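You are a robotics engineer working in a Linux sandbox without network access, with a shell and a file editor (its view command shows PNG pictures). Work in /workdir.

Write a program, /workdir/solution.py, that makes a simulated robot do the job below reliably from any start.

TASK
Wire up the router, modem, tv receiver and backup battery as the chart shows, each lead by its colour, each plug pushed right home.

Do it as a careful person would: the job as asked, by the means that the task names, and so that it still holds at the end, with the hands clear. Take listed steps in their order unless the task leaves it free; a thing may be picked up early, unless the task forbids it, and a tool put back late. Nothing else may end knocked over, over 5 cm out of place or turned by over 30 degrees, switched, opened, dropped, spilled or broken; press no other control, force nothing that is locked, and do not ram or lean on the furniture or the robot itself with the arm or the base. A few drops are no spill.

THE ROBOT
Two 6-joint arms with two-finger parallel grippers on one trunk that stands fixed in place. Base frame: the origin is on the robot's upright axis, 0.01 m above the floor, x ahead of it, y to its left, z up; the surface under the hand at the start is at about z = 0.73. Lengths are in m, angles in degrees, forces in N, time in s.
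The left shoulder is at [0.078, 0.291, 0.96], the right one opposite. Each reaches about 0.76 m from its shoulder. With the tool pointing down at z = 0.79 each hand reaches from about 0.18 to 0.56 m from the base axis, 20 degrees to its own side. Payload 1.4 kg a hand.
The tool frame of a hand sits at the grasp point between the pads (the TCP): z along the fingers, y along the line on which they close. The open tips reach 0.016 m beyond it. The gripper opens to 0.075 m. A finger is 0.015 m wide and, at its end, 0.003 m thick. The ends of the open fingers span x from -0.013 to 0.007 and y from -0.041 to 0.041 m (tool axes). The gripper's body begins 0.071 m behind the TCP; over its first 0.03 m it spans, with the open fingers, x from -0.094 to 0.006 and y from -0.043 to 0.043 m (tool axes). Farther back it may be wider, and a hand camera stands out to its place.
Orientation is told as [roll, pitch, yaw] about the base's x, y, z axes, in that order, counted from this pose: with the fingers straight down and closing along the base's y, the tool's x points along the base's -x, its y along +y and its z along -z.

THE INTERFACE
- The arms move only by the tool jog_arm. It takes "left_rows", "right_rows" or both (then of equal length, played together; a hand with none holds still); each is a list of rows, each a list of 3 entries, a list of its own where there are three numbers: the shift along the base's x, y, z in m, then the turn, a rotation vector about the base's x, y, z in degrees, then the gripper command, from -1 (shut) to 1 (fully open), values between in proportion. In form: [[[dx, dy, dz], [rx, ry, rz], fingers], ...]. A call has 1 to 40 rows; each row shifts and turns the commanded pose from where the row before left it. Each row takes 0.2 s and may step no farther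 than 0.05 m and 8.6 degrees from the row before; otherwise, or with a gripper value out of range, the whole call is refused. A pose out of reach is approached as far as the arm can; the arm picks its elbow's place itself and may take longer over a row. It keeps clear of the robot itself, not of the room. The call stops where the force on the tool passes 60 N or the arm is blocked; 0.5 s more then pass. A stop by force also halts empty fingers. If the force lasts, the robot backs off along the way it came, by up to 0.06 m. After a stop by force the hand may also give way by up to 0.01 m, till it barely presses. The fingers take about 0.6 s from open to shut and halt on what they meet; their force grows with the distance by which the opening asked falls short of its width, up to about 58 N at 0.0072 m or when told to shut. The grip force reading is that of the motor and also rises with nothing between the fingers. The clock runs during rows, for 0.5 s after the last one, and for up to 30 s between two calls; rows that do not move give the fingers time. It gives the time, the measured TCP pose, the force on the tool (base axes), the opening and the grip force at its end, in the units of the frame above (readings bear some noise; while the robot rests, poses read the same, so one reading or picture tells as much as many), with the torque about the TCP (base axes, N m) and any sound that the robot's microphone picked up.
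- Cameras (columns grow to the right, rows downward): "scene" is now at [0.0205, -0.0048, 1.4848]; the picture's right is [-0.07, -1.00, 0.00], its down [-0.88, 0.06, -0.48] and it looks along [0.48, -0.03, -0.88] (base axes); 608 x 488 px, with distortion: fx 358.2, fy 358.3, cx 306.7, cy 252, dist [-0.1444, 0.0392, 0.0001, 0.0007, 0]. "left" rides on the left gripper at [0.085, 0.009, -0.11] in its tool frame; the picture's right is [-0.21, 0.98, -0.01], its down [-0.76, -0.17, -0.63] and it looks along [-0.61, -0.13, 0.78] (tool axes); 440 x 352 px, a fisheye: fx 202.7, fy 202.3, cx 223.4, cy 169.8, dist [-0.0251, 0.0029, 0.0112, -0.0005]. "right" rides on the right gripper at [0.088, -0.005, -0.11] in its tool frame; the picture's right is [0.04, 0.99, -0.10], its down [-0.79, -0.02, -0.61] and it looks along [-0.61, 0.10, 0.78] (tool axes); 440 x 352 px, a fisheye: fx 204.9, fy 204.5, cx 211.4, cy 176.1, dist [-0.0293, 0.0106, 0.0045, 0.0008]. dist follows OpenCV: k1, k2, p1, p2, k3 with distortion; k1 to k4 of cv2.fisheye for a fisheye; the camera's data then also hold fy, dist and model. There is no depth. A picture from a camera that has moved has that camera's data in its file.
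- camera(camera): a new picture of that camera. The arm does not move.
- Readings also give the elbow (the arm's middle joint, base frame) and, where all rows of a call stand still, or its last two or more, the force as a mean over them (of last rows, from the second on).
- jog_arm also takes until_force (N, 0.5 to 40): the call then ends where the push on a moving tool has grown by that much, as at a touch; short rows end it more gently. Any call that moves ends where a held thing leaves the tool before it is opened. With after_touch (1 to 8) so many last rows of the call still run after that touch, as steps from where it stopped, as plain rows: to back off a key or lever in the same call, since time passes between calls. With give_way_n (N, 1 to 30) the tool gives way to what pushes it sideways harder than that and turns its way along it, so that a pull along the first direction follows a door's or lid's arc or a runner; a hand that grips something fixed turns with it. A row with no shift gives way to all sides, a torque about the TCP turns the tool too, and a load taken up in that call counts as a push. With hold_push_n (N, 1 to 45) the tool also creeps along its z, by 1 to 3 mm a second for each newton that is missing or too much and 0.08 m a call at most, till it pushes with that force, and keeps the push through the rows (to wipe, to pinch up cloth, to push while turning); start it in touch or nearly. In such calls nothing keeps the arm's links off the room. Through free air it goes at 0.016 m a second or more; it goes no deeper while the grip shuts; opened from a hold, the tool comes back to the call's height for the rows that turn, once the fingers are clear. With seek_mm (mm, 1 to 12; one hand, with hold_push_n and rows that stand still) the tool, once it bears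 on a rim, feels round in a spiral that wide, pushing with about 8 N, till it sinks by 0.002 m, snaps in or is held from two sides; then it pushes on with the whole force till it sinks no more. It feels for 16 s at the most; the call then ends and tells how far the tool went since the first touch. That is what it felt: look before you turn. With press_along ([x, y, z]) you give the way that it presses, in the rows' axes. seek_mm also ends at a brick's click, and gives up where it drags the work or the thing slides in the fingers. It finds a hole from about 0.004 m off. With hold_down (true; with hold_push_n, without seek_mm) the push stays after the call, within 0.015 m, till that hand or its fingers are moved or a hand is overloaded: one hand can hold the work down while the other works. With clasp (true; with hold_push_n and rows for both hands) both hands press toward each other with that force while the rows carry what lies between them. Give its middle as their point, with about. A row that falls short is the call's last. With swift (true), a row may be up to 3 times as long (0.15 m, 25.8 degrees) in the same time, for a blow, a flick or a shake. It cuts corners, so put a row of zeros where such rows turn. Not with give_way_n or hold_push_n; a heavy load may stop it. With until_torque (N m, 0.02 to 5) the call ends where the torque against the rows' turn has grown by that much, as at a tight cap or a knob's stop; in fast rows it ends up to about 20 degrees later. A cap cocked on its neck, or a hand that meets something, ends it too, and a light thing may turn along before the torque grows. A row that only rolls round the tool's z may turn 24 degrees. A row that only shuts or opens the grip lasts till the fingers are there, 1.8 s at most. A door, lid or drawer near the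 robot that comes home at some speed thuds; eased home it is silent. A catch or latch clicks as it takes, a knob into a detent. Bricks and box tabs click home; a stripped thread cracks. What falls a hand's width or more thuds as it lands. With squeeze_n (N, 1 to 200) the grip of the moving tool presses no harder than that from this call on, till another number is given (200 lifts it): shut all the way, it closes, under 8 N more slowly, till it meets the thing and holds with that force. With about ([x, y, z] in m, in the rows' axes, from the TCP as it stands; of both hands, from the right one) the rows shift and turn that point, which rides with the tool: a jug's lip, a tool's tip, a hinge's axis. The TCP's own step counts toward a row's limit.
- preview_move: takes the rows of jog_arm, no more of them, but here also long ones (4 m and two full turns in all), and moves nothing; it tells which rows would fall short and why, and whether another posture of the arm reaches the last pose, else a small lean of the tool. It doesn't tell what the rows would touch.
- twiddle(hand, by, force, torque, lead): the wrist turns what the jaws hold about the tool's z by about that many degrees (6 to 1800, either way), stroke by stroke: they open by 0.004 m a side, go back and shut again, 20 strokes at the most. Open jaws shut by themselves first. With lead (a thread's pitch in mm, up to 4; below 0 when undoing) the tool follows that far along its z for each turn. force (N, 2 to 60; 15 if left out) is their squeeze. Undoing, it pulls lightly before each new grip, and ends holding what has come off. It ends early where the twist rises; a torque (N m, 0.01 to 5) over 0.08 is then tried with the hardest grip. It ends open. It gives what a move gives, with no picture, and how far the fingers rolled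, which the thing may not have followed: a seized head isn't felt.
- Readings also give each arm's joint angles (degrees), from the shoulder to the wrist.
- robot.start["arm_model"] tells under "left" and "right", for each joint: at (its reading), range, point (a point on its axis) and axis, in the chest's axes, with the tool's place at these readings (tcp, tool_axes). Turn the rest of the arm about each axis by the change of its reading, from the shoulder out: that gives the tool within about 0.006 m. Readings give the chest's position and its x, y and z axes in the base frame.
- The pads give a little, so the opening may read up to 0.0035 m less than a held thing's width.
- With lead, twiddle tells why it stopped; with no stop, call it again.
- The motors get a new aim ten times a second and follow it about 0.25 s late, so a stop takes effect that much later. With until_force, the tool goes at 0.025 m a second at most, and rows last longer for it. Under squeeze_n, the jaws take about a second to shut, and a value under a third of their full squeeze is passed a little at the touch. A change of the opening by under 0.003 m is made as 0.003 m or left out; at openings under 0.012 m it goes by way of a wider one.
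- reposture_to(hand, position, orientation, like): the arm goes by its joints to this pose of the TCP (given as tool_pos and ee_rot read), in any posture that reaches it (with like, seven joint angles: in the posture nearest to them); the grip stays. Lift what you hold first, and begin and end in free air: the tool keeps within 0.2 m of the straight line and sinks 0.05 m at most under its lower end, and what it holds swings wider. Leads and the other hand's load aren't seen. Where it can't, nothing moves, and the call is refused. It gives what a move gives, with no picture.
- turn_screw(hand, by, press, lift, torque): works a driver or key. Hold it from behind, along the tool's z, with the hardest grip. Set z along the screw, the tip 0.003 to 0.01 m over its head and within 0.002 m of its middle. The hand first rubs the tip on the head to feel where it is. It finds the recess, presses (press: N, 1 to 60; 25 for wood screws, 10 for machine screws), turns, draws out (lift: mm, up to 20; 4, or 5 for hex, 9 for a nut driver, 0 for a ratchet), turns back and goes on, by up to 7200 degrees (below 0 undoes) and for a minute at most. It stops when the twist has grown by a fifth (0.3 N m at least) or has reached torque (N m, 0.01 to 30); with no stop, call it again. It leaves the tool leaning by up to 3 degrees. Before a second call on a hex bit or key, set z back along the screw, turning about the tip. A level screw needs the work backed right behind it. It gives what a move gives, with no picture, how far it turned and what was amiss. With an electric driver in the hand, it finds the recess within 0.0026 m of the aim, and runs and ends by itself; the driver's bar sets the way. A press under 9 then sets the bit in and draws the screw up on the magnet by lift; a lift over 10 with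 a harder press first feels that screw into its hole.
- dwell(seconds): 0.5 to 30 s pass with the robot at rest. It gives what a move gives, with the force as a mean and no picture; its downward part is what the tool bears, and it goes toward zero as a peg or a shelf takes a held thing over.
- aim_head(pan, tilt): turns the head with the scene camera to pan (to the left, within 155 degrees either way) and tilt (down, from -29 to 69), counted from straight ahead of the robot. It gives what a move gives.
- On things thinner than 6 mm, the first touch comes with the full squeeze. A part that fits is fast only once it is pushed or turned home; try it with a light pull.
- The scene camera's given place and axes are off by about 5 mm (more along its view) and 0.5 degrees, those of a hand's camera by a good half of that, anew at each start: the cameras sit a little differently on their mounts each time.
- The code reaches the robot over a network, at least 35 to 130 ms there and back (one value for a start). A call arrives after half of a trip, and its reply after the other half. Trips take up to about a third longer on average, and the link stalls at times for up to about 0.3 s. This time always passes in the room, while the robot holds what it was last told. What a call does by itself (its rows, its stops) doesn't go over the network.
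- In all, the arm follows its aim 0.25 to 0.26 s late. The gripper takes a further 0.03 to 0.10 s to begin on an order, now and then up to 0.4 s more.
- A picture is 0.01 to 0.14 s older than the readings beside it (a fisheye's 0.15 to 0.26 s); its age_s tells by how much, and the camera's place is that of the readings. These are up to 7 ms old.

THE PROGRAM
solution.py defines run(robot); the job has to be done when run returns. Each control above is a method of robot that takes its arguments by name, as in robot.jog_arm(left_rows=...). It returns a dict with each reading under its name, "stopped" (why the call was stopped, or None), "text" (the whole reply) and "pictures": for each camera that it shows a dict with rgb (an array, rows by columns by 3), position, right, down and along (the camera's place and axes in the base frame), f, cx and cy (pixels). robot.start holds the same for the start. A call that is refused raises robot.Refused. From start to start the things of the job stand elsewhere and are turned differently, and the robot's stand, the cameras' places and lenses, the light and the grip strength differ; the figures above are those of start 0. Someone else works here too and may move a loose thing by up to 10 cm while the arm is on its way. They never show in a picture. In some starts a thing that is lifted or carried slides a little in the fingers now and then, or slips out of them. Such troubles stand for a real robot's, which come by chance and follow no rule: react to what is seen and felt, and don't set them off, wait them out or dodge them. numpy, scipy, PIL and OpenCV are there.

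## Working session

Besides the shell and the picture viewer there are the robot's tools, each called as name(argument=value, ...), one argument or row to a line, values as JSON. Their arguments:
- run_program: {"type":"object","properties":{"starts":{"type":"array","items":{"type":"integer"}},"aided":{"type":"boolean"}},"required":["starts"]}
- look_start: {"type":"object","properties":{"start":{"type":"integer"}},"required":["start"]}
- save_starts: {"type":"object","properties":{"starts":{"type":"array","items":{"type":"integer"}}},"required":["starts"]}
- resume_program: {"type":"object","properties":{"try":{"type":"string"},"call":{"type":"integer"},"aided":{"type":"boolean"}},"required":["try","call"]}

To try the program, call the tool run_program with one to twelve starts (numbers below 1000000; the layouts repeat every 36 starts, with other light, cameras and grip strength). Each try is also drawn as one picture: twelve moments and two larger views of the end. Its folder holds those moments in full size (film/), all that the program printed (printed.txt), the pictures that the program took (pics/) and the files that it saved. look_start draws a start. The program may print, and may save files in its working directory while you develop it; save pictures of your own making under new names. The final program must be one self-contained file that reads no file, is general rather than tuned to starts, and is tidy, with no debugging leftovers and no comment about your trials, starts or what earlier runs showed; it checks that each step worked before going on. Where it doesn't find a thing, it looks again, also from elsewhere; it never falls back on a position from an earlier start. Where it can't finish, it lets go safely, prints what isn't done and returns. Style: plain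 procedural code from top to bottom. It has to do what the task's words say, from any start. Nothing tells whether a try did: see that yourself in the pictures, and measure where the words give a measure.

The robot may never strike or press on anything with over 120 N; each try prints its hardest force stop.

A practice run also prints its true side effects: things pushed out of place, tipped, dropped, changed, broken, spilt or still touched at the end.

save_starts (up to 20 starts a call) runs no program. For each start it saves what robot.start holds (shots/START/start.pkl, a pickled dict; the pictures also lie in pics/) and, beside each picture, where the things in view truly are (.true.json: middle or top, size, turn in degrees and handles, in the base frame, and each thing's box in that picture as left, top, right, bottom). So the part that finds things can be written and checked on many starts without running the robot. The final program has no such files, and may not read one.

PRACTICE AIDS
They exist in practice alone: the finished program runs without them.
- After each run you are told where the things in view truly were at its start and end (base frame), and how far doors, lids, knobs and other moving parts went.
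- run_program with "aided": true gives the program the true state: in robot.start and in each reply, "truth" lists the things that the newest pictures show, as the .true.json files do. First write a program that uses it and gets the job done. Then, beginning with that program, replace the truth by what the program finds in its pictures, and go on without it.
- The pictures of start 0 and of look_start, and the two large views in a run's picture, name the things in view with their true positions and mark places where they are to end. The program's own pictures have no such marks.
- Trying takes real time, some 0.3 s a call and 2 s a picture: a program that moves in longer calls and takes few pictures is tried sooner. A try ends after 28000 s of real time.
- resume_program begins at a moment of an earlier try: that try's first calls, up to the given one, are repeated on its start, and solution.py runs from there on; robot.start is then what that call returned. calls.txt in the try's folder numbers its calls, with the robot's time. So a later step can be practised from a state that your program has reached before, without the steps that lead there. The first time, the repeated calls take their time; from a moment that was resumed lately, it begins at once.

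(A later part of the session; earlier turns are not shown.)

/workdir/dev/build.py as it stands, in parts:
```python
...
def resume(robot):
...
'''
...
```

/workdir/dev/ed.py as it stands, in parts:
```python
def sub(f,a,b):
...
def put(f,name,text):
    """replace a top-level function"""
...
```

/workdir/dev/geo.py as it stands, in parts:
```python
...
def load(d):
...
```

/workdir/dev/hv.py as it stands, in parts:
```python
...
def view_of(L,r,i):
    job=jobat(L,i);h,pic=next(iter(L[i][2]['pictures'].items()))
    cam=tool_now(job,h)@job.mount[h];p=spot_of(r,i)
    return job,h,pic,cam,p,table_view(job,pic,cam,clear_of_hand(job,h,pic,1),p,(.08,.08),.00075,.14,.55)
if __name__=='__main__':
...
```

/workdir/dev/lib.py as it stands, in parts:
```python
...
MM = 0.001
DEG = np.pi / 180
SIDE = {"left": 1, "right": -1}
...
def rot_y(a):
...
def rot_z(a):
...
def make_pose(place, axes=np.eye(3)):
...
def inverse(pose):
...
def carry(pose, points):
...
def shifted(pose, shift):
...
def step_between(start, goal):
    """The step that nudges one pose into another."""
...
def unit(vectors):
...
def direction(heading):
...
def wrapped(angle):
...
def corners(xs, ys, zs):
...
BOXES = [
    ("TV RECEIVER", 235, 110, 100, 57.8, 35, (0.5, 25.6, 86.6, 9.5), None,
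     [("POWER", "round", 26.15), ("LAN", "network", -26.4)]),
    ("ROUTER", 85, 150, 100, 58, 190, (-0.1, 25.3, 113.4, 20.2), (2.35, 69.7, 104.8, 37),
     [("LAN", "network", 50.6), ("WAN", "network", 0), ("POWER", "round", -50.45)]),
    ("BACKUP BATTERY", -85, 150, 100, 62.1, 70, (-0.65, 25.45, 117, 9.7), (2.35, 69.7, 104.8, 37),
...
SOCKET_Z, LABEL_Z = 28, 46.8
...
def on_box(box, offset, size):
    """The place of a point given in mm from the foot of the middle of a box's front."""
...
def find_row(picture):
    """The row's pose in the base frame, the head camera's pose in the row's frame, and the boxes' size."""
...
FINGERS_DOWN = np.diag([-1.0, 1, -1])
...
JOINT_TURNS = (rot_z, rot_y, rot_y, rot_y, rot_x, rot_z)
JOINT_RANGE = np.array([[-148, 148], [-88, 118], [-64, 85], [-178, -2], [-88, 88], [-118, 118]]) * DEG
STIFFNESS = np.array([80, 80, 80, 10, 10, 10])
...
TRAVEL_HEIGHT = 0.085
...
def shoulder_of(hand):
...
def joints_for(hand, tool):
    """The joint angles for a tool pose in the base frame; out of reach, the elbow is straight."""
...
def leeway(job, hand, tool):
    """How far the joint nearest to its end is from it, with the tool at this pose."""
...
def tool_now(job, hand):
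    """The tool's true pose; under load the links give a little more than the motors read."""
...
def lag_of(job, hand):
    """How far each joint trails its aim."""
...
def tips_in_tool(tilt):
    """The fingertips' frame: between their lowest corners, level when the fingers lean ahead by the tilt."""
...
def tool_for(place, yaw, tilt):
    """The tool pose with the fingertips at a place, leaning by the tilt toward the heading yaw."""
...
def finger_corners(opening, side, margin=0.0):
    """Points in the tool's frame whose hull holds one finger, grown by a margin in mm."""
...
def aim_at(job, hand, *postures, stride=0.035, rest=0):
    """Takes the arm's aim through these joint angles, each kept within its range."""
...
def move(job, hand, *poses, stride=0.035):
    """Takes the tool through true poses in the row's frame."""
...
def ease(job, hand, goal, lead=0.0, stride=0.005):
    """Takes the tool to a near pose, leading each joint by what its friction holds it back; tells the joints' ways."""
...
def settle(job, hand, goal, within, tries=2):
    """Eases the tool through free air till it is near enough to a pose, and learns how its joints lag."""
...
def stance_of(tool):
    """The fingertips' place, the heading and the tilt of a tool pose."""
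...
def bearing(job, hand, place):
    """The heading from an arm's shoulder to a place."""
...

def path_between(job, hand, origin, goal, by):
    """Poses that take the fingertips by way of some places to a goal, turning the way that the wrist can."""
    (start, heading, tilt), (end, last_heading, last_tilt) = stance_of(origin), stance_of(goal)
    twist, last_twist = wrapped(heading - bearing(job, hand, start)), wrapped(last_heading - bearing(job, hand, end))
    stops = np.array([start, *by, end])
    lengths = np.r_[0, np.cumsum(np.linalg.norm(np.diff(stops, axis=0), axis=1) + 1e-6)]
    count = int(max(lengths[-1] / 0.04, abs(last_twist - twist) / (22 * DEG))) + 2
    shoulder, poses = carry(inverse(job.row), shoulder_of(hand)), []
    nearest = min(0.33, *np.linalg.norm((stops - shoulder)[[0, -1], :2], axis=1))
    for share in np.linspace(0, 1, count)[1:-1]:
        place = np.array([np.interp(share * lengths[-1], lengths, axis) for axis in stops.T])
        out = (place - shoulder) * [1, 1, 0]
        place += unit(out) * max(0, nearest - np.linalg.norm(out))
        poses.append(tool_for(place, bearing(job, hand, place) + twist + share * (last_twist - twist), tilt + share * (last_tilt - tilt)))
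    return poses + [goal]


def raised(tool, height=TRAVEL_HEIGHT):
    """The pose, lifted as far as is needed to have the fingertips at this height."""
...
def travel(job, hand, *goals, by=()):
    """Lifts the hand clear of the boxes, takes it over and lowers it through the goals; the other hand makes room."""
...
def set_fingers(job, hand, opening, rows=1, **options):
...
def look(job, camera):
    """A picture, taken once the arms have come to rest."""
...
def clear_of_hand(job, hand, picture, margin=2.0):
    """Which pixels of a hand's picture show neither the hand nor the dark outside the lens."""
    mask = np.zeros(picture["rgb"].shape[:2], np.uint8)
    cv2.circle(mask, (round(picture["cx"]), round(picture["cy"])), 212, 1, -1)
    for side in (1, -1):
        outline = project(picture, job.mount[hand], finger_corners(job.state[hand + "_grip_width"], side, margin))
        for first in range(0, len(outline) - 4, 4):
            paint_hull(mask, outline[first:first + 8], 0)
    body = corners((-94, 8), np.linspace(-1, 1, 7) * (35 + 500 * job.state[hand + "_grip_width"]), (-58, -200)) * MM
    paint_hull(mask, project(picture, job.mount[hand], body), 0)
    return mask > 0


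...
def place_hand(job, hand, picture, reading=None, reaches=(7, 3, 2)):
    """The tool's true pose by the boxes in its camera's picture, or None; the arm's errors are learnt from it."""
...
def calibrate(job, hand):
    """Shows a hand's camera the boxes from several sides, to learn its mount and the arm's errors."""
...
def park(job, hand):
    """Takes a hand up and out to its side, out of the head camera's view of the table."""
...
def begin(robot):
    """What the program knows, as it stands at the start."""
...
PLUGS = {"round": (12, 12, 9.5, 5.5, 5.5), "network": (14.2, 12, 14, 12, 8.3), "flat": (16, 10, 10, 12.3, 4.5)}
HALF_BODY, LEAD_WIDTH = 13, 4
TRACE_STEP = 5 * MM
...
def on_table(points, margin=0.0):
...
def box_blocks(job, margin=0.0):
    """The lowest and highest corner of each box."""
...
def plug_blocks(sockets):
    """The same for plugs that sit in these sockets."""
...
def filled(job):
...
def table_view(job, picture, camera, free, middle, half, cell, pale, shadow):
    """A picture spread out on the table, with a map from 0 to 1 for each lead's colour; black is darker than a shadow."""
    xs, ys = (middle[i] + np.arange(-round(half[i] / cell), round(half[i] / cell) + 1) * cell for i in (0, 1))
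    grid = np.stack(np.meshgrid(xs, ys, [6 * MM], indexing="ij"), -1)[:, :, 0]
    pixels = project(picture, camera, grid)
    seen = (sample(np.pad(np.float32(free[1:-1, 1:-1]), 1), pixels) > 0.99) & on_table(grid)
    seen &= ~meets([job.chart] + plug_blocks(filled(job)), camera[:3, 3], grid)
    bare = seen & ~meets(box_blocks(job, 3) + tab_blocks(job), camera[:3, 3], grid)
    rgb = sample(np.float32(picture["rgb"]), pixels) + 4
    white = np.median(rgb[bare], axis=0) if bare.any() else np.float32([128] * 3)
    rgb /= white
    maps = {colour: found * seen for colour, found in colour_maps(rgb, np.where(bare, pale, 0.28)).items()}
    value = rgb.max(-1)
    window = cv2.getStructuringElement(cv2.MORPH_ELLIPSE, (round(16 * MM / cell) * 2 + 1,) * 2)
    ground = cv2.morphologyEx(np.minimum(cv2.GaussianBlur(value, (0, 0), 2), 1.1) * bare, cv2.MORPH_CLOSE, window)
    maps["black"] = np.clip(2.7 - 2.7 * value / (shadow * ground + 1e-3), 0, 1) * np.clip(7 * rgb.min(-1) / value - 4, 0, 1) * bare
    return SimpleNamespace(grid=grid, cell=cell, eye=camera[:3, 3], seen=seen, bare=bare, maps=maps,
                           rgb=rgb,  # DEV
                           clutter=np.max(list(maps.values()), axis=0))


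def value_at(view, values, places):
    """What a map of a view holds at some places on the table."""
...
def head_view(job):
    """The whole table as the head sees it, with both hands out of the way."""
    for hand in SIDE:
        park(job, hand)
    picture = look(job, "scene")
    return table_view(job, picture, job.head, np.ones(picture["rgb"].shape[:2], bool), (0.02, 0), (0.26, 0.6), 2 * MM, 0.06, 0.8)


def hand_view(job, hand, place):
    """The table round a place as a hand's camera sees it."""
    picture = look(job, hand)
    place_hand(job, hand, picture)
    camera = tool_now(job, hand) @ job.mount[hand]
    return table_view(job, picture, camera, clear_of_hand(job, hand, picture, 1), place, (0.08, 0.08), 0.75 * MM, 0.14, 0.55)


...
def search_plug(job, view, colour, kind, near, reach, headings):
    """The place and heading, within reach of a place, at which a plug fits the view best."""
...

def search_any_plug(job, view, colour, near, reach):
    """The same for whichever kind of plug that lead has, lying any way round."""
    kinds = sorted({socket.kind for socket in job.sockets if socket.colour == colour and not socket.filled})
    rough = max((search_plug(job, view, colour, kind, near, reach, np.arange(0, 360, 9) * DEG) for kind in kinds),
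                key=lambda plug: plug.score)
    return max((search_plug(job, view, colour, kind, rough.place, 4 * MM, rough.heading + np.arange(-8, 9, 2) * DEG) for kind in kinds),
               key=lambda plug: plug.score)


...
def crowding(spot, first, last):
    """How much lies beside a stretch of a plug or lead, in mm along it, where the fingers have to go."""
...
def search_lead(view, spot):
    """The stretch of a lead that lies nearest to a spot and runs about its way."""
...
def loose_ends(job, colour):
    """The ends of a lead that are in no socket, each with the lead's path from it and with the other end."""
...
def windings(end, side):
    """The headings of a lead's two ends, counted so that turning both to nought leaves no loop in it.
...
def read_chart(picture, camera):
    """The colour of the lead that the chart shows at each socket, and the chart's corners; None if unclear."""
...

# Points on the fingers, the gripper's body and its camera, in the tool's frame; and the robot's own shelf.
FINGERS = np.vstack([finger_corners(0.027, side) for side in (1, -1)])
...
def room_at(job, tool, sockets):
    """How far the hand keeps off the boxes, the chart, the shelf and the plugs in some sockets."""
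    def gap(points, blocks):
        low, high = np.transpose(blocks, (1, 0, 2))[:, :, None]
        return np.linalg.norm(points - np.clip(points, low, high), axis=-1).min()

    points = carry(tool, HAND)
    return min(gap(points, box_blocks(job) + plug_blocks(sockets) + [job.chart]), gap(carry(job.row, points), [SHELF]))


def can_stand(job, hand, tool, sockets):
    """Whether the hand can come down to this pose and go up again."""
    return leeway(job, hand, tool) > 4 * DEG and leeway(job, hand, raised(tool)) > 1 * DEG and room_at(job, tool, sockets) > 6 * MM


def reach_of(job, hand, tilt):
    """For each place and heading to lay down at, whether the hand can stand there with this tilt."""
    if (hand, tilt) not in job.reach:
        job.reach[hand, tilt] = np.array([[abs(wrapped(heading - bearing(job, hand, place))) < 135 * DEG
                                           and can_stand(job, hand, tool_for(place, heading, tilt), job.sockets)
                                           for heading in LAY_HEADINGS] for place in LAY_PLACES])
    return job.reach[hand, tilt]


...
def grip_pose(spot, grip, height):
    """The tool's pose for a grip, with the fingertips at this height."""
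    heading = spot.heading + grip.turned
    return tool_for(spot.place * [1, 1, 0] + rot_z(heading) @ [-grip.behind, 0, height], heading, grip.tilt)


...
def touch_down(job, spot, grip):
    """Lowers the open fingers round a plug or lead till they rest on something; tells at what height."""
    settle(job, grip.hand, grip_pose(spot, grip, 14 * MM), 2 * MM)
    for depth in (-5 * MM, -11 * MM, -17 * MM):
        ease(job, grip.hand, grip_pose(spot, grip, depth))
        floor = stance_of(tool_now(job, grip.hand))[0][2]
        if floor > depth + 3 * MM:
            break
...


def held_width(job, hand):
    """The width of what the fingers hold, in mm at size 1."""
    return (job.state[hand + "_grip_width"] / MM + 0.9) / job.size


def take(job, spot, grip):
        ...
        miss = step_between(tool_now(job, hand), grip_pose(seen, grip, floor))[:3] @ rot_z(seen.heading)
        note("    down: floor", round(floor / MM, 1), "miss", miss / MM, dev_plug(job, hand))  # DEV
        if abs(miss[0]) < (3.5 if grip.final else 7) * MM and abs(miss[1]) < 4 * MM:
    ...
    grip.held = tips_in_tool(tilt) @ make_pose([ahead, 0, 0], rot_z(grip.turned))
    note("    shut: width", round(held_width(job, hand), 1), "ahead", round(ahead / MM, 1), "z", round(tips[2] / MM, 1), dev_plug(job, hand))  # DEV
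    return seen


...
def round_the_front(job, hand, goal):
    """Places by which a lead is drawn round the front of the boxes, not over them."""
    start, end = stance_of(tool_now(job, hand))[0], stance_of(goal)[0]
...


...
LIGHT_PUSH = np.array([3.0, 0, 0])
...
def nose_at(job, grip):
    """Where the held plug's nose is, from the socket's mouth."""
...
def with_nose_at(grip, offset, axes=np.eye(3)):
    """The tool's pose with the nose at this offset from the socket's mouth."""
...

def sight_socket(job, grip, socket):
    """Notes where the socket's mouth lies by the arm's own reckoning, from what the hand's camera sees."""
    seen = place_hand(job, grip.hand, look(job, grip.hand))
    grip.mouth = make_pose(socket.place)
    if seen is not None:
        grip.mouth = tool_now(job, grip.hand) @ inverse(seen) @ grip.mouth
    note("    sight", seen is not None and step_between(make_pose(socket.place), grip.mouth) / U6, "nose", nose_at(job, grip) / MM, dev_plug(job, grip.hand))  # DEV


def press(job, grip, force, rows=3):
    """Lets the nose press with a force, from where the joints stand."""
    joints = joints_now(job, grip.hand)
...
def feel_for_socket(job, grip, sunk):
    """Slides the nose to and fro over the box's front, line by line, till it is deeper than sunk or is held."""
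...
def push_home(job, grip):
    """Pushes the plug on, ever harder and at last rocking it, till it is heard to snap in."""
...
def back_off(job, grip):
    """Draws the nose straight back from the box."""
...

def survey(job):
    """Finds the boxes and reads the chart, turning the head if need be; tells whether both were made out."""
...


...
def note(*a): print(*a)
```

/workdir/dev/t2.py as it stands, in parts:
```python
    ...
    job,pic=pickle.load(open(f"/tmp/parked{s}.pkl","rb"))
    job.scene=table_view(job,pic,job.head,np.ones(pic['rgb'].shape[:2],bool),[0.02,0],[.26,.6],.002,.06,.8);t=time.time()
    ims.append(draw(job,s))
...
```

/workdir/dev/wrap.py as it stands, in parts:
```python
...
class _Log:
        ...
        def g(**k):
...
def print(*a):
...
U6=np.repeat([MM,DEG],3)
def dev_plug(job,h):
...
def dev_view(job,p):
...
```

View /tmp/m.png

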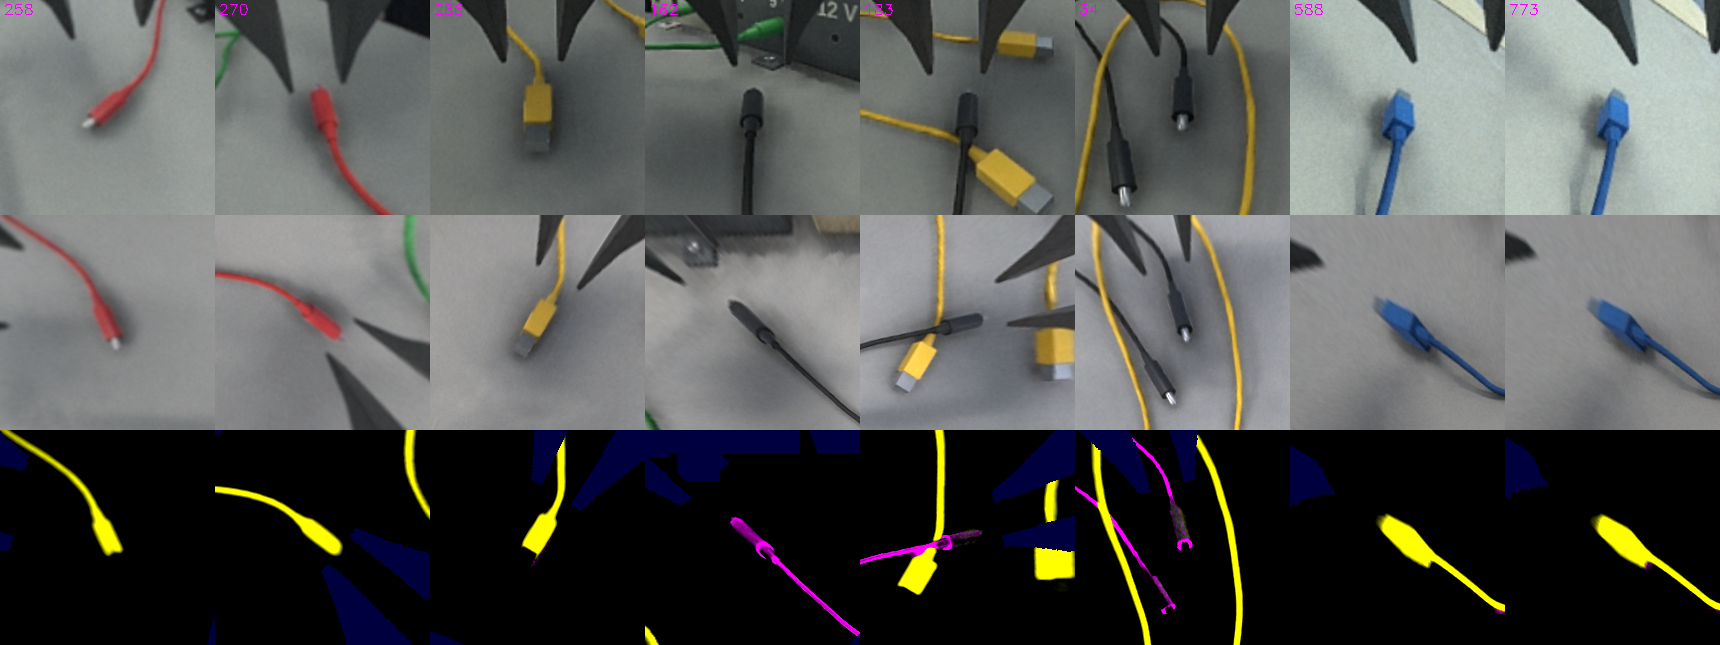

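```bash
cd /workdir/dev; export OMP_NUM_THREADS=1; cat > src/50_handling.py <<'E'
# ---------------------------------------------------------------- taking plugs up and laying them down

# A plug is pushed in with the fingers leaning toward its nose, their tips on the rear of its body.
TILT, GRIP_BEHIND = 33 * DEG, 11 * MM

# Points on the fingers, the gripper's body and its camera, in the tool's frame; and the robot's own shelf.
FINGERS = np.vstack([finger_corners(0.027, side) for side in (1, -1)])
HAND = np.vstack([FINGERS, (FINGERS[4:] + FINGERS[:-4]) / 2, corners((-94, -60, -27, 6), (-45, -15, 15, 45), (-71, -130)) * MM,
                  corners((65, 108), (-22, 22), (-98, -135)) * MM])
SHELF = np.array([[-0.3, -0.46, 0.86], [0.16, 0.46, 0.92]])

# Where, and turned which ways, a hand may lay a plug down in front of the boxes.
LAY_PLACES = corners(np.arange(-0.17, -0.07, 0.023), np.arange(-0.45, 0.46, 0.025), [0])
LAY_STEP = 10 * DEG
LAY_HEADINGS = np.arange(-18, 19) * LAY_STEP


def room_at(job, tool, sockets):
    """How far the hand keeps off the boxes, the chart, the shelf and the plugs in some sockets."""
    def gap(points, blocks):
        low, high = np.transpose(blocks, (1, 0, 2))[:, :, None]
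        return np.linalg.norm(points - np.clip(points, low, high), axis=-1).min()

    points = carry(tool, HAND)
    return min(gap(points, box_blocks(job) + plug_blocks(sockets) + [job.chart]), gap(carry(job.row, points), [SHELF]))


def can_stand(job, hand, tool, sockets, spare=3 * DEG):
    """Whether the hand can come down to this pose and go up again."""
    return leeway(job, hand, tool) > spare and leeway(job, hand, raised(tool)) > spare / 3 and room_at(job, tool, sockets) > 5 * MM


def reach_of(job, hand, tilt):
    """For each place and heading to lay down at, whether the hand can stand there with this tilt."""
    if (hand, tilt) not in job.reach:
        job.reach[hand, tilt] = np.array([[near and can_stand(job, hand, tool_for(place, heading, tilt), job.sockets)
                                           for heading, near in zip(LAY_HEADINGS, abs(LAY_HEADINGS - bearing(job, hand, place)) < 135 * DEG)]
                                          for place in LAY_PLACES])
    return job.reach[hand, tilt]


def times_near(places, earlier, reach):
    """How many earlier places lie within reach of each of these."""
    return (np.linalg.norm((np.asarray(places)[..., None, :] - np.reshape(earlier, (-1, 3)))[..., :2], axis=-1) < reach).sum(-1)


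def plan_laying(job, end, grip):
    """The cost, and the hand's place and heading, of the best way to lay down an end that is taken with this grip."""
    scene, socket, headings = job.scene, end.socket, LAY_HEADINGS - grip.turned
    own = (scene.maps[end.colour] > 0.1) & (times_near(scene.grid[::4, ::4], end.path[:40:3], 0.02) > 0).repeat(4, 0).repeat(4, 1)[
        :len(scene.grid), :scene.grid.shape[1]]
    free = cv2.distanceTransform(np.uint8(((scene.clutter < 0.3) | own) & scene.bare), cv2.DIST_L2, 3) * scene.cell
    along = grip.back + np.array([[-0.025], [0], [0.02]])
    room = value_at(scene, free, LAY_PLACES[:, None, None] + direction(headings)[:, None] * along).min(-1)
    cost = 6 * np.clip(1 - room / 0.04, 0, 1) ** 2 + 50 * ~reach_of(job, grip.hand, grip.tilt)

    drawn = LAY_PLACES - end.path[:round((grip.back + 0.12) / TRACE_STEP)][-1]
    bend = np.arctan2(drawn[:, 1], drawn[:, 0])[:, None] - headings
    ready = np.pad(np.any([reach_of(job, hand, TILT) for hand in socket.hands], axis=0), ((0, 0), (1, 1)))
    for share, stray in product((0.1, 0.35, 0.6), (-15 * DEG, 15 * DEG)):
        sprung = np.clip(np.round((headings + share * bend + stray - LAY_HEADINGS[0]) / LAY_STEP), -1, len(LAY_HEADINGS))
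        cost += 0.7 * ~np.take_along_axis(ready, np.int32(sprung) + 1, axis=1)
    cost += 0.5 * abs(bend) + 0.3 * abs(headings)

    by_place = 3 * np.linalg.norm(LAY_PLACES - socket.place, axis=1) + 8 * abs(LAY_PLACES[:, 0] + 0.115) + 4 * (ready.sum(1) < 12)
    by_place += 1.5 * times_near(LAY_PLACES, [end.place] + job.tried[end.colour], 0.035)
    if end.other.seated:
        slack = max(np.linalg.norm(end.place - end.other.place), np.linalg.norm(socket.place - end.other.place) + 0.13) - grip.back
        by_place += 60 * np.maximum(np.linalg.norm(LAY_PLACES - end.other.place, axis=1) - slack, 0)
    cost += by_place[:, None]
    i, j = np.unravel_index(cost.argmin(), cost.shape)
    return cost[i, j], LAY_PLACES[i], LAY_HEADINGS[j]


def grip_on(job, hand, spot, reverse, tilt, behind, back=0.0, final=False):
    """A grip on a plug, or on its lead so far back from it, with the hand heading its way or the reverse."""
    twist = spot.heading - bearing(job, hand, spot.place)
    return SimpleNamespace(hand=hand, spot=spot, turned=wrapped(twist + reverse * np.pi) - twist, tilt=tilt, behind=behind,
                           back=back, final=final)


def grip_pose(grip, height):
    """The tool's pose for a grip, with the fingertips at this height."""
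    heading = grip.spot.heading + grip.turned
    return tool_for(grip.spot.place * [1, 1, 0] + rot_z(heading) @ [-grip.behind, 0, height], heading, grip.tilt)


def final_grip(job, end):
    """The grip to push a plug in with, if a hand can take it so and it lies free enough."""
    tried = job.tried[end.colour]
    if end.kind and crowding(end, -22, 20) < 0.06 + 0.03 * len(tried) and times_near(end.place, tried, 8 * MM) < 2:
        for hand in end.socket.hands:
            grip = grip_on(job, hand, end, False, TILT, GRIP_BEHIND * job.size, final=True)
            if (abs(grip.turned) < 1 or len(tried) > 1) and can_stand(job, hand, grip_pose(grip, 0), filled(job)):
                return grip
    return None


def carrying_grips(job, end):
    """The best grip, for each hand and each way round, that can move an end on the table."""
    spots = [(end, along, 0.0) for along in (0, 7, -7) if end.kind]
    for k in range(6, min(len(end.path) - 2, 34), 2):
        lead = SimpleNamespace(colour=end.colour, kind="lead", view=job.scene, place=end.path[k], heading=end.ways[k - 1:k + 3].mean() - np.pi)
        spots.append((lead, 0, k * TRACE_STEP))
    options = []
    for spot, along, back in spots:
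        cost = 10 * crowding(spot, along - 9, along + 9) + abs(along) / 10 + (back > 0) + 25 * back
        cost += 1.5 * times_near(spot.place, job.tried[end.colour], 12 * MM)
        options += [(cost + abs(tilt - 15) / 40, spot, along, back, tilt) for tilt in (15, 33, 0, -18) if on_table(spot.place, 8 * MM)]
    grips = []
    for hand, reverse in product(SIDE, (False, True)):
        for cost, spot, along, back, tilt in sorted(options, key=lambda option: option[0]):
            grip = grip_on(job, hand, spot, reverse, tilt * DEG, (4 + (along if reverse else -along)) * MM, back)
            if can_stand(job, hand, grip_pose(grip, 0), filled(job)):
                grip.cost = cost
                grips.append(grip)
                break
    return grips


def choose_grip(job, end, before=None):
    """The grip to push a plug in with or, failing that, the best one to move it with."""
    def cost(grip):
        change = before is not None and (grip.hand != before.hand or abs(grip.turned - before.turned) > 1)
        return grip.cost + plan_laying(job, end, grip)[0] + change

    return final_grip(job, end) or min(carrying_grips(job, end), default=None, key=cost)


def set_kind(job, end, kind):
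    """Notes what kind of plug an end has, and with that which socket is its own."""
    end.kind = kind
    if end.socket.kind != kind:
        end.socket = next(socket for socket in job.sockets if (socket.colour, socket.kind) == (end.colour, kind))


def look_closer(job, end, grip):
    """Takes the open hand over the spot of a grip and finds that anew with its camera; tells whether it is there."""
    spot = grip.spot
    job.opening[grip.hand] = (PLUGS.get(spot.kind, [7])[0] + 11) * MM
    travel(job, grip.hand, grip_pose(grip, 28 * MM))
    view = hand_view(job, grip.hand, spot.place)
    seen = search_any_plug(job, view, spot.colour, spot.place, 14 * MM, spot.heading) if spot is end else search_lead(view, spot)
    dev_view(job, seen)  # DEV
    if seen.score < 0.42:
        return False
    spot.view, spot.place, spot.heading = view, seen.place, seen.heading
    if spot is end:
        set_kind(job, end, seen.kind)
    return True


def approach(job, end):
    """Brings a hand over an end; gives the grip that suits what its camera shows, or None."""
    grip = choose_grip(job, end)
    for _ in range(3):
        note("  grip", grip and (grip.hand, "FINAL" if grip.final else (round(grip.turned), round(grip.tilt / DEG), grip.back, round(grip.cost, 1))))  # DEV
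        if grip is None:
            return None
        over = grip_pose(grip, 0)
        if not look_closer(job, end, grip):
            job.tried[end.colour].append(grip.spot.place)
            return None
        better = choose_grip(job, end, grip) if grip.spot is end else grip
        if better and better.hand == grip.hand and better.spot is grip.spot:
            if np.linalg.norm(step_between(over, grip_pose(better, 0))[3:]) < 25 * DEG:
                return better
        grip = better
    return None


def touch_down(job, grip):
    """Lowers the open fingers round a plug or lead till they rest on something; tells at what height."""
    slide = direction(grip.spot.heading + grip.turned) * 3 * MM * np.sin(grip.tilt)
    settle(job, grip.hand, shifted(grip_pose(grip, 14 * MM), -slide), 2 * MM)
    for depth in (-5 * MM, -11 * MM, -17 * MM):
        ease(job, grip.hand, shifted(grip_pose(grip, depth), -slide))
        floor = stance_of(tool_now(job, grip.hand))[0][2]
        if floor > depth + 3 * MM:
            break
    return floor


def held_width(job, hand):
    """The width of what the fingers hold, in mm at size 1."""
    return (job.state[hand + "_grip_width"] / MM + 0.9) / job.size


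def let_go(job, hand):
    set_fingers(job, hand, job.state[hand + "_grip_width"] + 0.016)
    move(job, hand, raised(tool_now(job, hand)))


def take(job, grip):
    """Shuts the fingers on a plug or lead, notes how it sits in them and lifts it; tells whether it came along."""
    hand, spot = grip.hand, grip.spot
    place, sight = spot.place, spot.place - spot.view.eye
    for _ in range(3):
        floor = touch_down(job, grip)
        spot.place = place + sight / sight[2] * np.clip(floor, -6 * MM, 3 * MM)
        miss = step_between(tool_now(job, hand), grip_pose(grip, floor))[:3] @ rot_z(spot.heading)
        note("    down: floor", round(floor / MM, 1), "miss", miss / MM, dev_plug(job, hand))  # DEV
        if abs(miss[0]) < (3 if grip.final else 7) * MM and abs(miss[1]) < 4 * MM:
            break
    if floor < 9 * MM:
        set_fingers(job, hand, 0, 2)
        tool = tool_now(job, hand)
        tips, heading, tilt = stance_of(tool)
        grip.held = tips_in_tool(tilt) @ make_pose([(spot.place - tips) @ direction(heading), 0, 0])
        note("    shut: width", round(held_width(job, hand), 1), "ahead", round((spot.place - tips) @ direction(heading) / MM, 1), "z", round(tips[2] / MM, 1), dev_plug(job, hand))  # DEV
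        move(job, hand, shifted(tool, [0, 0, 25 * MM]), stride=0.013)
        if 2.2 < held_width(job, hand) < 21 and tool_now(job, hand)[2, 3] > tool[2, 3] + 8 * MM:
            return True
    let_go(job, hand)
    return False


def round_the_front(job, hand, goal):
    """Places by which a lead is drawn round the front of the boxes, not over them."""
    start, end = stance_of(tool_now(job, hand))[0], stance_of(goal)[0]
    stops = [[-0.09, start[1], TRAVEL_HEIGHT]] * bool(start[0] > -0.05) + [[-0.09, end[1], TRAVEL_HEIGHT]] * bool(end[0] > -0.07)
    return stops if abs(start[1] - end[1]) > 0.03 else []


def lay_down(job, end, grip):
    """Lays a held end on a free part of the table. A loose lead is lifted high to turn it round as a whole."""
    cost, place, heading = plan_laying(job, end, grip)
    note("  lay at", place[:2] / MM, "from", round(end.heading / DEG), "to", round((heading - grip.turned) / DEG), "cost", round(cost, 1))  # DEV
    goal = make_pose(place, rot_z(heading)) @ inverse(grip.held)
    by = round_the_front(job, grip.hand, goal)
    if not end.other.seated and abs(heading - grip.turned - grip.spot.heading) > 60 * DEG:
        height = 0.15 + 0.5 * np.ptp([socket.place[1] for socket in job.sockets if socket.colour == end.colour])
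        middle = end.path.mean(0)
        by = [[min(middle[0], 0), middle[1], height], [place[0], (middle[1] + 2 * place[1]) / 3, 0.8 * height]]
    travel(job, grip.hand, *(shifted(goal, [0, 0, z * MM]) for z in (20, 8, 2, -2)), by=by)
    note("    laid", dev_plug(job, grip.hand))  # DEV
    let_go(job, grip.hand)


E
cat > src/70_main.py <<'E'
# ---------------------------------------------------------------- the job

def survey(job):
    """Finds the boxes and reads the chart, turning the head if need be; tells whether both were made out."""
    pan, tilt = job.state["head pan, tilt"]
    for left, up in ((0, 0), (0, 0), (0, 5), (8, 0), (-8, 0), (0, -5), (14, 8), (-14, 8)):
        if left or up:
            job.state = job.robot.aim_head(pan=pan + left, tilt=min(tilt - up, 68))
        picture = look(job, "scene")
        row = find_row(picture)
        chart = row and read_chart(picture, row[1])
        if chart:
            job.row, job.head, job.size = row
            job.colours, job.chart = chart[0], np.array([chart[1].min(0) - 0.01, chart[1].max(0) + 0.01])
            return True
    return False


def list_sockets(job):
    """The sockets from left to right, each with its lead's colour and the hands that can push a plug into it."""
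    sockets = []
    for box in BOXES:
        for label, kind, y in box[8]:
            place, colour = on_box(box, [0, y, SOCKET_Z], job.size), job.colours[len(sockets)]
            play = {hand: leeway(job, hand, tool_for(place - [0.022, 0, 0.005], 0, TILT)) for hand in SIDE}
            hands = [hand for hand in sorted(SIDE, key=lambda hand: -play[hand]) if play[hand] >= min(8 * DEG, max(play.values()))]
            sockets.append(SimpleNamespace(name=f"{box[0]} {label}", kind=kind, place=place, hands=hands, colour=colour,
                                           side=-1 if colour in job.colours[:len(sockets)] else 1, filled=False))
    return sockets


def next_lead(job):
    """The colour to go on with: from the middle of the table outward, so that each lead is laid over the others."""
    def cost(colour):
        found, ends = job.scene.maps[colour] > 0.4, [socket for socket in job.sockets if socket.colour == colour]
        out = abs(np.median(job.scene.grid[found, 1])) if found.any() else 1
        begun = any(socket.filled for socket in ends) or len(job.tried[colour]) > 0
        return (0 if begun else 0.2 + out - 0.3 * abs(ends[0].place[1] - ends[1].place[1])) + len(job.tried[colour]) // 6

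    return min(sorted({socket.colour for socket in job.sockets if not socket.filled}), key=cost)


def next_end(job, colour):
    """The end of a lead to go on with, and its socket: the lead is to keep its bend and trail behind its first plug."""
    options = []
    for end in loose_ends(job, colour):
        trouble = min((grip.cost for grip in carrying_grips(job, end)), default=20)
        for socket in job.sockets:
            if socket.colour == colour and not socket.filled:
                own, others = windings(end, socket.side)
                leading = (socket.place[1] - end.other.place[1]) * socket.side > 0
                options.append((0.4 * trouble + 0.3 * abs(own - others) + 0.2 * abs(own) - 1.5 * leading, end, socket, own))
    _, end, socket, heading = min(options, key=lambda option: option[0])
    whole_turns = 2 * np.pi * round((heading - end.heading) / (2 * np.pi))
    end.socket, end.heading, end.ways = socket, end.heading + whole_turns, end.ways + whole_turns
    return end


def handle(job, end):
    """Takes an end and plugs it in if it sits right in the hand for that; else lays it down to be taken better."""
    tried = job.tried[end.colour]
    count, grip = len(tried), approach(job, end)
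    held = grip is not None and take(job, grip)
    if held and grip.final:
        kinds = {socket.kind for socket in job.sockets if socket.colour == end.colour and not socket.filled}
        misfit, kind = min((abs(held_width(job, grip.hand) - PLUGS[kind][0]), kind) for kind in kinds)
        if misfit < 1.1:
            set_kind(job, end, kind)
            if grip.hand in end.socket.hands and plug_in(job, end, grip):
                return tried.clear()
    if held:
        lay_down(job, end, grip)
    if len(tried) == count:
        tried.append((grip.spot if grip else end).place)


def wire_up(job):
    """Plugs in one plug after another, looking at the table anew before each grip."""
    for _ in range(ROUNDS):
        if len(filled(job)) == len(job.sockets):
            return
        job.scene = head_view(job)
        end = next_end(job, next_lead(job))
        note("NEXT", end.colour, end.kind, (end.place[:2] / MM).round(), round(end.heading / DEG), round(end.score, 2), "L", len(end.path), "to", end.socket.name, len(job.tried[end.colour]))  # DEV
        handle(job, end)
        mend_pulled(job, end.socket)


def run(robot):
    if "_SNAP" in globals(): return finish(resume(robot))  # DEV
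    job = begin(robot)
    for hand in SIDE:
        park(job, hand)
    if not survey(job):
        print("Not done: the boxes and the chart could not be made out, so no lead is plugged in.")
        return
    for hand in SIDE:
        calibrate(job, hand)
        park(job, hand)
    job.sockets, job.tried = list_sockets(job), {colour: [] for colour in job.colours}
    note("size", job.size, ["".join(h[0] for h in s.hands) for s in job.sockets])  # DEV
    finish(job)  # DEV
def finish(job):  # DEV
    wire_up(job)
    for hand in SIDE:
        park(job, hand)
    look(job, "scene")  # DEV
    for socket in job.sockets:
        if not socket.filled:
            print(f"Not done: the {socket.colour} lead is not plugged into {socket.name}.")
E
cat > a.py <<'E'
from ed import *
sub('70_main.py','def survey','ROUNDS = 60\n\n\ndef survey')
sub('40_plugs.py','''    maps["black"] = np.clip(2.7 - 2.7 * value / (shadow * ground + 1e-3), 0, 1) * np.clip(7 * rgb.min(-1) / value - 4, 0, 1) * bare
''','''    darkness, neutral = 1 - value / (ground + 1e-3), np.clip(7 * rgb.min(-1) / value - 4, 0, 1) * bare
    clutter = np.max([*maps.values(), np.clip((darkness - shadow) / 0.25, 0, 1) * neutral], axis=0)
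    maps["black"] = np.clip((darkness - 0.2) / 0.3, 0, 1) * neutral
''')
sub('40_plugs.py','clutter=np.max(list(maps.values()), axis=0))','clutter=clutter)')
sub('40_plugs.py',"; black is darker than a shadow.",", and one for them all.")
sub('40_plugs.py','0.06, 0.8)','0.06, 0.2)');sub('40_plugs.py','0.14, 0.55)','0.14, 0.42)')
put('40_plugs.py','search_any_plug','''
def search_any_plug(job, view, colour, near, reach, heading=None):
    """The same for whichever kind of plug that lead has, lying about at a heading or any way round."""
    kinds = sorted({socket.kind for socket in job.sockets if socket.colour == colour and not socket.filled})
    headings = np.arange(0, 360, 9) * DEG if heading is None else heading + np.arange(-27, 28, 9) * DEG
    rough = max((search_plug(job, view, colour, kind, near, reach, headings) for kind in kinds), key=lambda plug: plug.score)
    return max((search_plug(job, view, colour, kind, rough.place, 4 * MM, rough.heading + np.arange(-8, 9, 2) * DEG) for kind in kinds),
               key=lambda plug: plug.score)
''')
sub('30_arm.py','[-178, -2]','[-155, -2]')
put('30_arm.py','path_between','''
def path_between(job, hand, origin, goal, by):
    """Poses that take the fingertips by way of some places to a goal, turning the way that the wrist can."""
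    (start, heading, tilt), (end, last_heading, last_tilt) = stance_of(origin), stance_of(goal)
    twist, last_twist = wrapped(heading - bearing(job, hand, start)), wrapped(last_heading - bearing(job, hand, end))
    stops = np.array([start, *by, end])
    lengths = np.r_[0, np.cumsum(np.linalg.norm(np.diff(stops, axis=0), axis=1) + 1e-6)]
    count = int(max(lengths[-1] / 0.04, abs(last_twist - twist) / (22 * DEG))) + 2
    shoulder, poses = carry(inverse(job.row), shoulder_of(hand)), []
    nearest = min(0.33, *np.linalg.norm((stops - shoulder)[[0, -1], :2], axis=1))
    for share in np.linspace(0, 1, count)[1:-1]:
        place = np.array([np.interp(share * lengths[-1], lengths, axis) for axis in stops.T])
        out, above = (place - shoulder) * [1, 1, 0], max(0, place[2] - max(start[2], end[2]))
        place += unit(out) * max(0, nearest + 0.4 * above - np.linalg.norm(out))
        axes = rot_z(bearing(job, hand, place)) @ rot_y(-3.7 * above) @ rot_z(twist + share * (last_twist - twist))
        poses.append(make_pose(place, axes) @ inverse(tips_in_tool(tilt + share * (last_tilt - tilt))))
    return poses + [goal]
''')
put('60_insert.py','sight_socket','''
def sight_socket(job, grip, socket):
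    """Notes where the socket's mouth lies by the arm's own reckoning, from a picture by the hand's camera."""
    picture = look(job, grip.hand)
    seen = place_hand(job, grip.hand, picture)
    grip.mouth = make_pose(socket.place)
    if seen is not None:
        grip.mouth = tool_now(job, grip.hand) @ inverse(seen) @ grip.mouth
    note("    sight", seen is not None and step_between(make_pose(socket.place), grip.mouth) / U6, "nose", nose_at(job, grip) / MM, dev_plug(job, grip.hand))  # DEV
    return picture
''')
put('60_insert.py','plug_in','''
def nose_from(job, held, kind):
    """The pose in the tool's frame of a plug's nose, from that of the spot under its middle."""
    _, height, length = PLUGS[kind][:3]
    return held @ make_pose(np.array([HALF_BODY + length, 0, height / 2]) * job.size * MM)


def leave_socket(job, hand):
    set_fingers(job, hand, 0.03)
    move(job, hand, shifted(tool_now(job, hand), [-0.008, 0, 0.025]), raised(shifted(tool_now(job, hand), [-0.025, 0, 0])))


def plug_in(job, end, grip):
    """Brings the held plug to its socket and pushes it home; if that fails, it stays in the hand."""
    hand, socket = grip.hand, end.socket
    grip.nose, grip.mouth = nose_from(job, grip.held, end.kind), make_pose(socket.place)
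    before = with_nose_at(grip, [-14 * MM, 0, 0])
    travel(job, hand, before, by=round_the_front(job, hand, before))
    sunk = 2.5 * MM
    for _ in range(2):
        if abs(held_width(job, hand) - PLUGS[end.kind][0]) > 2:
            break
        sight_socket(job, grip, socket)
        job.sounds = job.sounds.replace("snap", "")
        settle(job, hand, with_nose_at(grip, [-5 * MM, 0, 0]), 1.5 * MM)
        ease(job, hand, with_nose_at(grip, [3 * MM, 0, 0]), stride=0.003)
        note("    touch", (nose_at(job, grip) / MM).round(1))  # DEV
        press(job, grip, LIGHT_PUSH)
        note("    light", (nose_at(job, grip) / MM).round(1))  # DEV
        if not feel_for_socket(job, grip, sunk):
            back_off(job, grip)
            break
        if push_home(job, grip):
            socket.filled = True
            note("  IN", socket.name, end.colour, end.kind, hand, "off", (nose_at(job, grip) / MM - [PLUGS[end.kind][2] * job.size, 0, 0]).round(1))  # DEV
            leave_socket(job, hand)
            return True
        sunk = nose_at(job, grip)[0] + 2.5 * MM
        back_off(job, grip)
    return False


def push_again(job, socket):
    """Feels whether a plug still sits in its socket and pushes it home; tells whether it had come loose."""
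    hand = socket.hands[0]
    held = tips_in_tool(TILT) @ make_pose([GRIP_BEHIND * job.size + 2 * MM, 0, 0])
    grip = SimpleNamespace(hand=hand, nose=nose_from(job, held, socket.kind), mouth=make_pose(socket.place))
    home = np.array([PLUGS[socket.kind][2] * job.size * MM, 0, 0])
    job.opening[hand] = 0.028
    travel(job, hand, with_nose_at(grip, home + [-6 * MM, 0, 20 * MM]))
    sight_socket(job, grip, socket)
    settle(job, hand, with_nose_at(grip, home), 1.5 * MM, 3)
    set_fingers(job, hand, 0, 2)
    job.sounds = job.sounds.replace("snap", "")
    socket.filled = held_width(job, hand) > 9
    loose = not socket.filled or push_home(job, grip)
    note("  AGAIN", socket.name, socket.filled, loose)  # DEV
    leave_socket(job, hand)
    return loose


def mend_pulled(job, last):
    """For each plug that was heard to pop, goes over the sockets, from the one last worked at, till it is found."""
    for socket in sorted(filled(job), key=lambda socket: (socket.colour != last.colour, abs(socket.place[1] - last.place[1]))):
        if "pop" in job.sounds and push_again(job, socket):
            job.sounds = job.sounds.replace("pop", "", 1)
    job.sounds = ""
''')
E
python3 a.py; sed -i 's/,.06,.8)/,.06,.2)/' t2.py; sed -i 's/,.14,.55)/,.14,.42)/' hv.py; python3 build.py
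cat > d8.py <<'E'
from lib import *
from geo import *
import time,sys
for s in map(int,sys.argv[1:]):
    job,pic=pickle.load(open(f"/tmp/parked{s}.pkl","rb"));job.sockets=list_sockets(job);job.tried={c:[] for c in job.colours}
    job.scene=table_view(job,pic,job.head,np.ones(pic['rgb'].shape[:2],bool),[0.02,0],[.26,.6],.002,.06,.2)
    print(s,' '.join("".join(h[0] for h in s.hands) for s in job.sockets),next_lead(job))
    for c in sorted(set(job.colours)):
        t=time.time();p=next_end(job,c);g=choose_grip(job,p);l=g and not g.final and plan_laying(job,p,g)
        print(' ',c,(p.place[:2]/MM).round().astype(int).tolist(),round(p.heading/DEG),'lr'[p.socket.side<0],g and g.hand[0]+(' FINAL' if g.final else ' turned %.0f tilt %.0f back %.0f c%.1f'%(g.turned/DEG,g.tilt/DEG,g.back/MM,g.cost)),l and '-> c%.1f %s %.0f'%(l[0],(l[1][:2]/MM).round().astype(int).tolist(),(l[2]-g.turned)/DEG) or '')
E
time python3 d8.py 0 1 2 3 6 10
```

```text
0 l l lr lr lr rl rl r r r green
  black [50, -438] -164 l r turned 180 tilt 15 back 0 c0.0 -> c2.0 [-101, -50] -30
  blue [-50, 458] 160 r l turned -180 tilt 15 back 40 c2.1 -> c2.0 [-124, -25] 20
  green [-84, 156] 60 r r FINAL 
  red [-168, 360] 173 r l turned -180 tilt 15 back 0 c0.2 -> c1.6 [-101, -50] 20
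  yellow [-108, -478] -171 l r turned 180 tilt 15 back 0 c1.2 -> c1.8 [-101, 0] -30
1 l l l lr lr rl rl rl r r green
  black [34, -504] 122 l r turned -180 tilt 33 back 0 c0.5 -> c1.4 [-147, -75] 120
  blue [-174, 416] 150 r l turned -180 tilt 15 back 60 c2.5 -> c2.4 [-124, 150] 60
  green [-94, 136] 94 r r FINAL 
  red [-56, 262] -164 l l turned 180 tilt 15 back 0 c0.0 -> c2.0 [-170, 150] -110
  yellow [-100, -144] 178 r r turned -180 tilt 15 back 0 c0.0 -> c1.7 [-147, -75] 110
2 l lr lr rl rl rl r r r r green
  black [-26, -528] -180 l r turned 180 tilt 15 back 0 c0.0 -> c2.1 [-101, -125] -50
  blue [-64, 464] 193 r l turned -180 tilt 15 back 0 c2.1 -> c2.0 [-101, 200] 40
  green [-96, 122] 88 r r FINAL 
  red [-132, 364] 189 r l turned -180 tilt 15 back 0 c0.9 -> c2.4 [-101, 200] 40
  yellow [-206, -272] -194 l r turned 180 tilt 33 back 60 c3.1 -> c2.3 [-124, 275] -50
3 l l lr lr lr rl rl rl r r green
  black [23, -464] -165 l r turned 180 tilt 15 back 30 c1.8 -> c2.3 [-124, -125] -40
  blue [0, 496] 149 r l turned -180 tilt 15 back 0 c0.6 -> c2.1 [-101, 150] 40
  green [-108, 72] 124 r l turned -180 tilt 15 back 0 c0.0 -> c1.3 [-78, 25] 90
  red [-76, 318] 151 r l turned -180 tilt 15 back 0 c0.3 -> c2.0 [-147, -125] 10
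  yellow [-62, -246] -155 l r turned 180 tilt 15 back 0 c0.9 -> c2.1 [-147, 125] -20
6 l l l l l lr lr rl r r green
  black [52, -456] -189 l r turned 180 tilt 33 back 0 c0.5 -> c2.3 [-124, -125] -50
  blue [-128, 432] 146 r l turned -0 tilt 15 back 0 c0.4 -> c1.1 [-78, 100] -100
  green [-138, 84] 126 r l turned -180 tilt 15 back 0 c0.0 -> c1.6 [-78, 150] 60
  red [-74, 294] 160 r l turned -180 tilt 15 back 0 c0.1 -> c1.8 [-124, -150] 20
  yellow [-38, -362] -146 l r turned 180 tilt 15 back 0 c1.3 -> c2.9 [-124, -100] -70
10 l l l l l lr lr lr rl r green
  black [-122, -450] -128 l r turned 0 tilt 0 back 0 c0.4 -> c1.1 [-124, -100] 90
  blue [50, 480] -221 l l turned 180 tilt 33 back 40 c2.6 -> c1.8 [-147, -25] -120
  green [-84, -18] 113 l l turned -180 tilt 15 back 0 c0.0 -> c1.3 [-78, 150] 60
  red [-102, 262] 246 r l turned -180 tilt 15 back 0 c0.2 -> c1.8 [-124, -100] 20
  yellow [-80, -218] 153 r r turned -180 tilt 15 back 0 c1.4 -> c1.5 [-124, -125] 100
real	0m50.139s
user	0m49.948s
sys	0m0.144s
```

```bash
cd /workdir/dev; cat > xr.py <<'E'
ROUNDS = 22
_finish=finish
def finish(job):
    _finish(job)
    h='left'
    note('RP lag0',lag_of(job,h)/DEG)
    job.state=job.robot.jog_arm(left_rows=[[[0.02,0,0.01],[0,0,5],0.0]])
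    note('RP lag1',lag_of(job,h)/DEG)
    try:
        a=job.aim[h]
        job.state=job.robot.reposture_to(hand=h,position=a[:3,3].tolist(),orientation=Rotation.from_matrix(a[:3,:3]@FINGERS_DOWN).as_euler('xyz',degrees=True).tolist(),like=job.state[h+'_joint angles'])
        note('RP lag2',lag_of(job,h)/DEG,job.state['text'][-300:].replace('\n',' | '))
        q=joints_for(h,a)
        for s in(1,-1):
            aim_at(job,h,q+s*4*DEG,q);note('RP lag3',lag_of(job,h)/DEG)
    except job.robot.Refused as e: note('RP refused',e)
E
python3 build.py dev xr.py
```

```text
(no output)
```

run_program(
  starts=[0,2,3,5,9,11],
  aided=true,
)

```text
start 0: the simulator could not run this start; take another

start 2: the simulator could not run this start; take another

start 3: the simulator could not run this start; take another

start 5: the simulator could not run this start; take another

start 9: the simulator could not run this start; take another

start 11: the simulator could not run this start; take another
```

```bash
ls -la /workdir/runs | tail -8; ls -la /workdir/runs/017* | head -30; df -h /workdir | tail -1
```

```text
drwxr-xr-x  4 agent agent 4096 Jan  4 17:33 010_start0
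drwxr-xr-x  4 agent agent 4096 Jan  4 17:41 011_start0
drwxr-xr-x  4 agent agent 4096 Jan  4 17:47 012_start0
drwxr-xr-x  4 agent agent 4096 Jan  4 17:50 013_start0
drwxr-xr-x  4 agent agent 4096 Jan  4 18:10 014_start0
drwxr-xr-x  4 agent agent 4096 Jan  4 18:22 015_start0
drwxr-xr-x  4 agent agent 4096 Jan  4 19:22 016_start0
drwxr-xr-x  4 agent agent 4096 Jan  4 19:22 016_start4
/dev/vda        252G  2.1G   80G   3% /ls: cannot access '/workdir/runs/017*': No such file or directory
```

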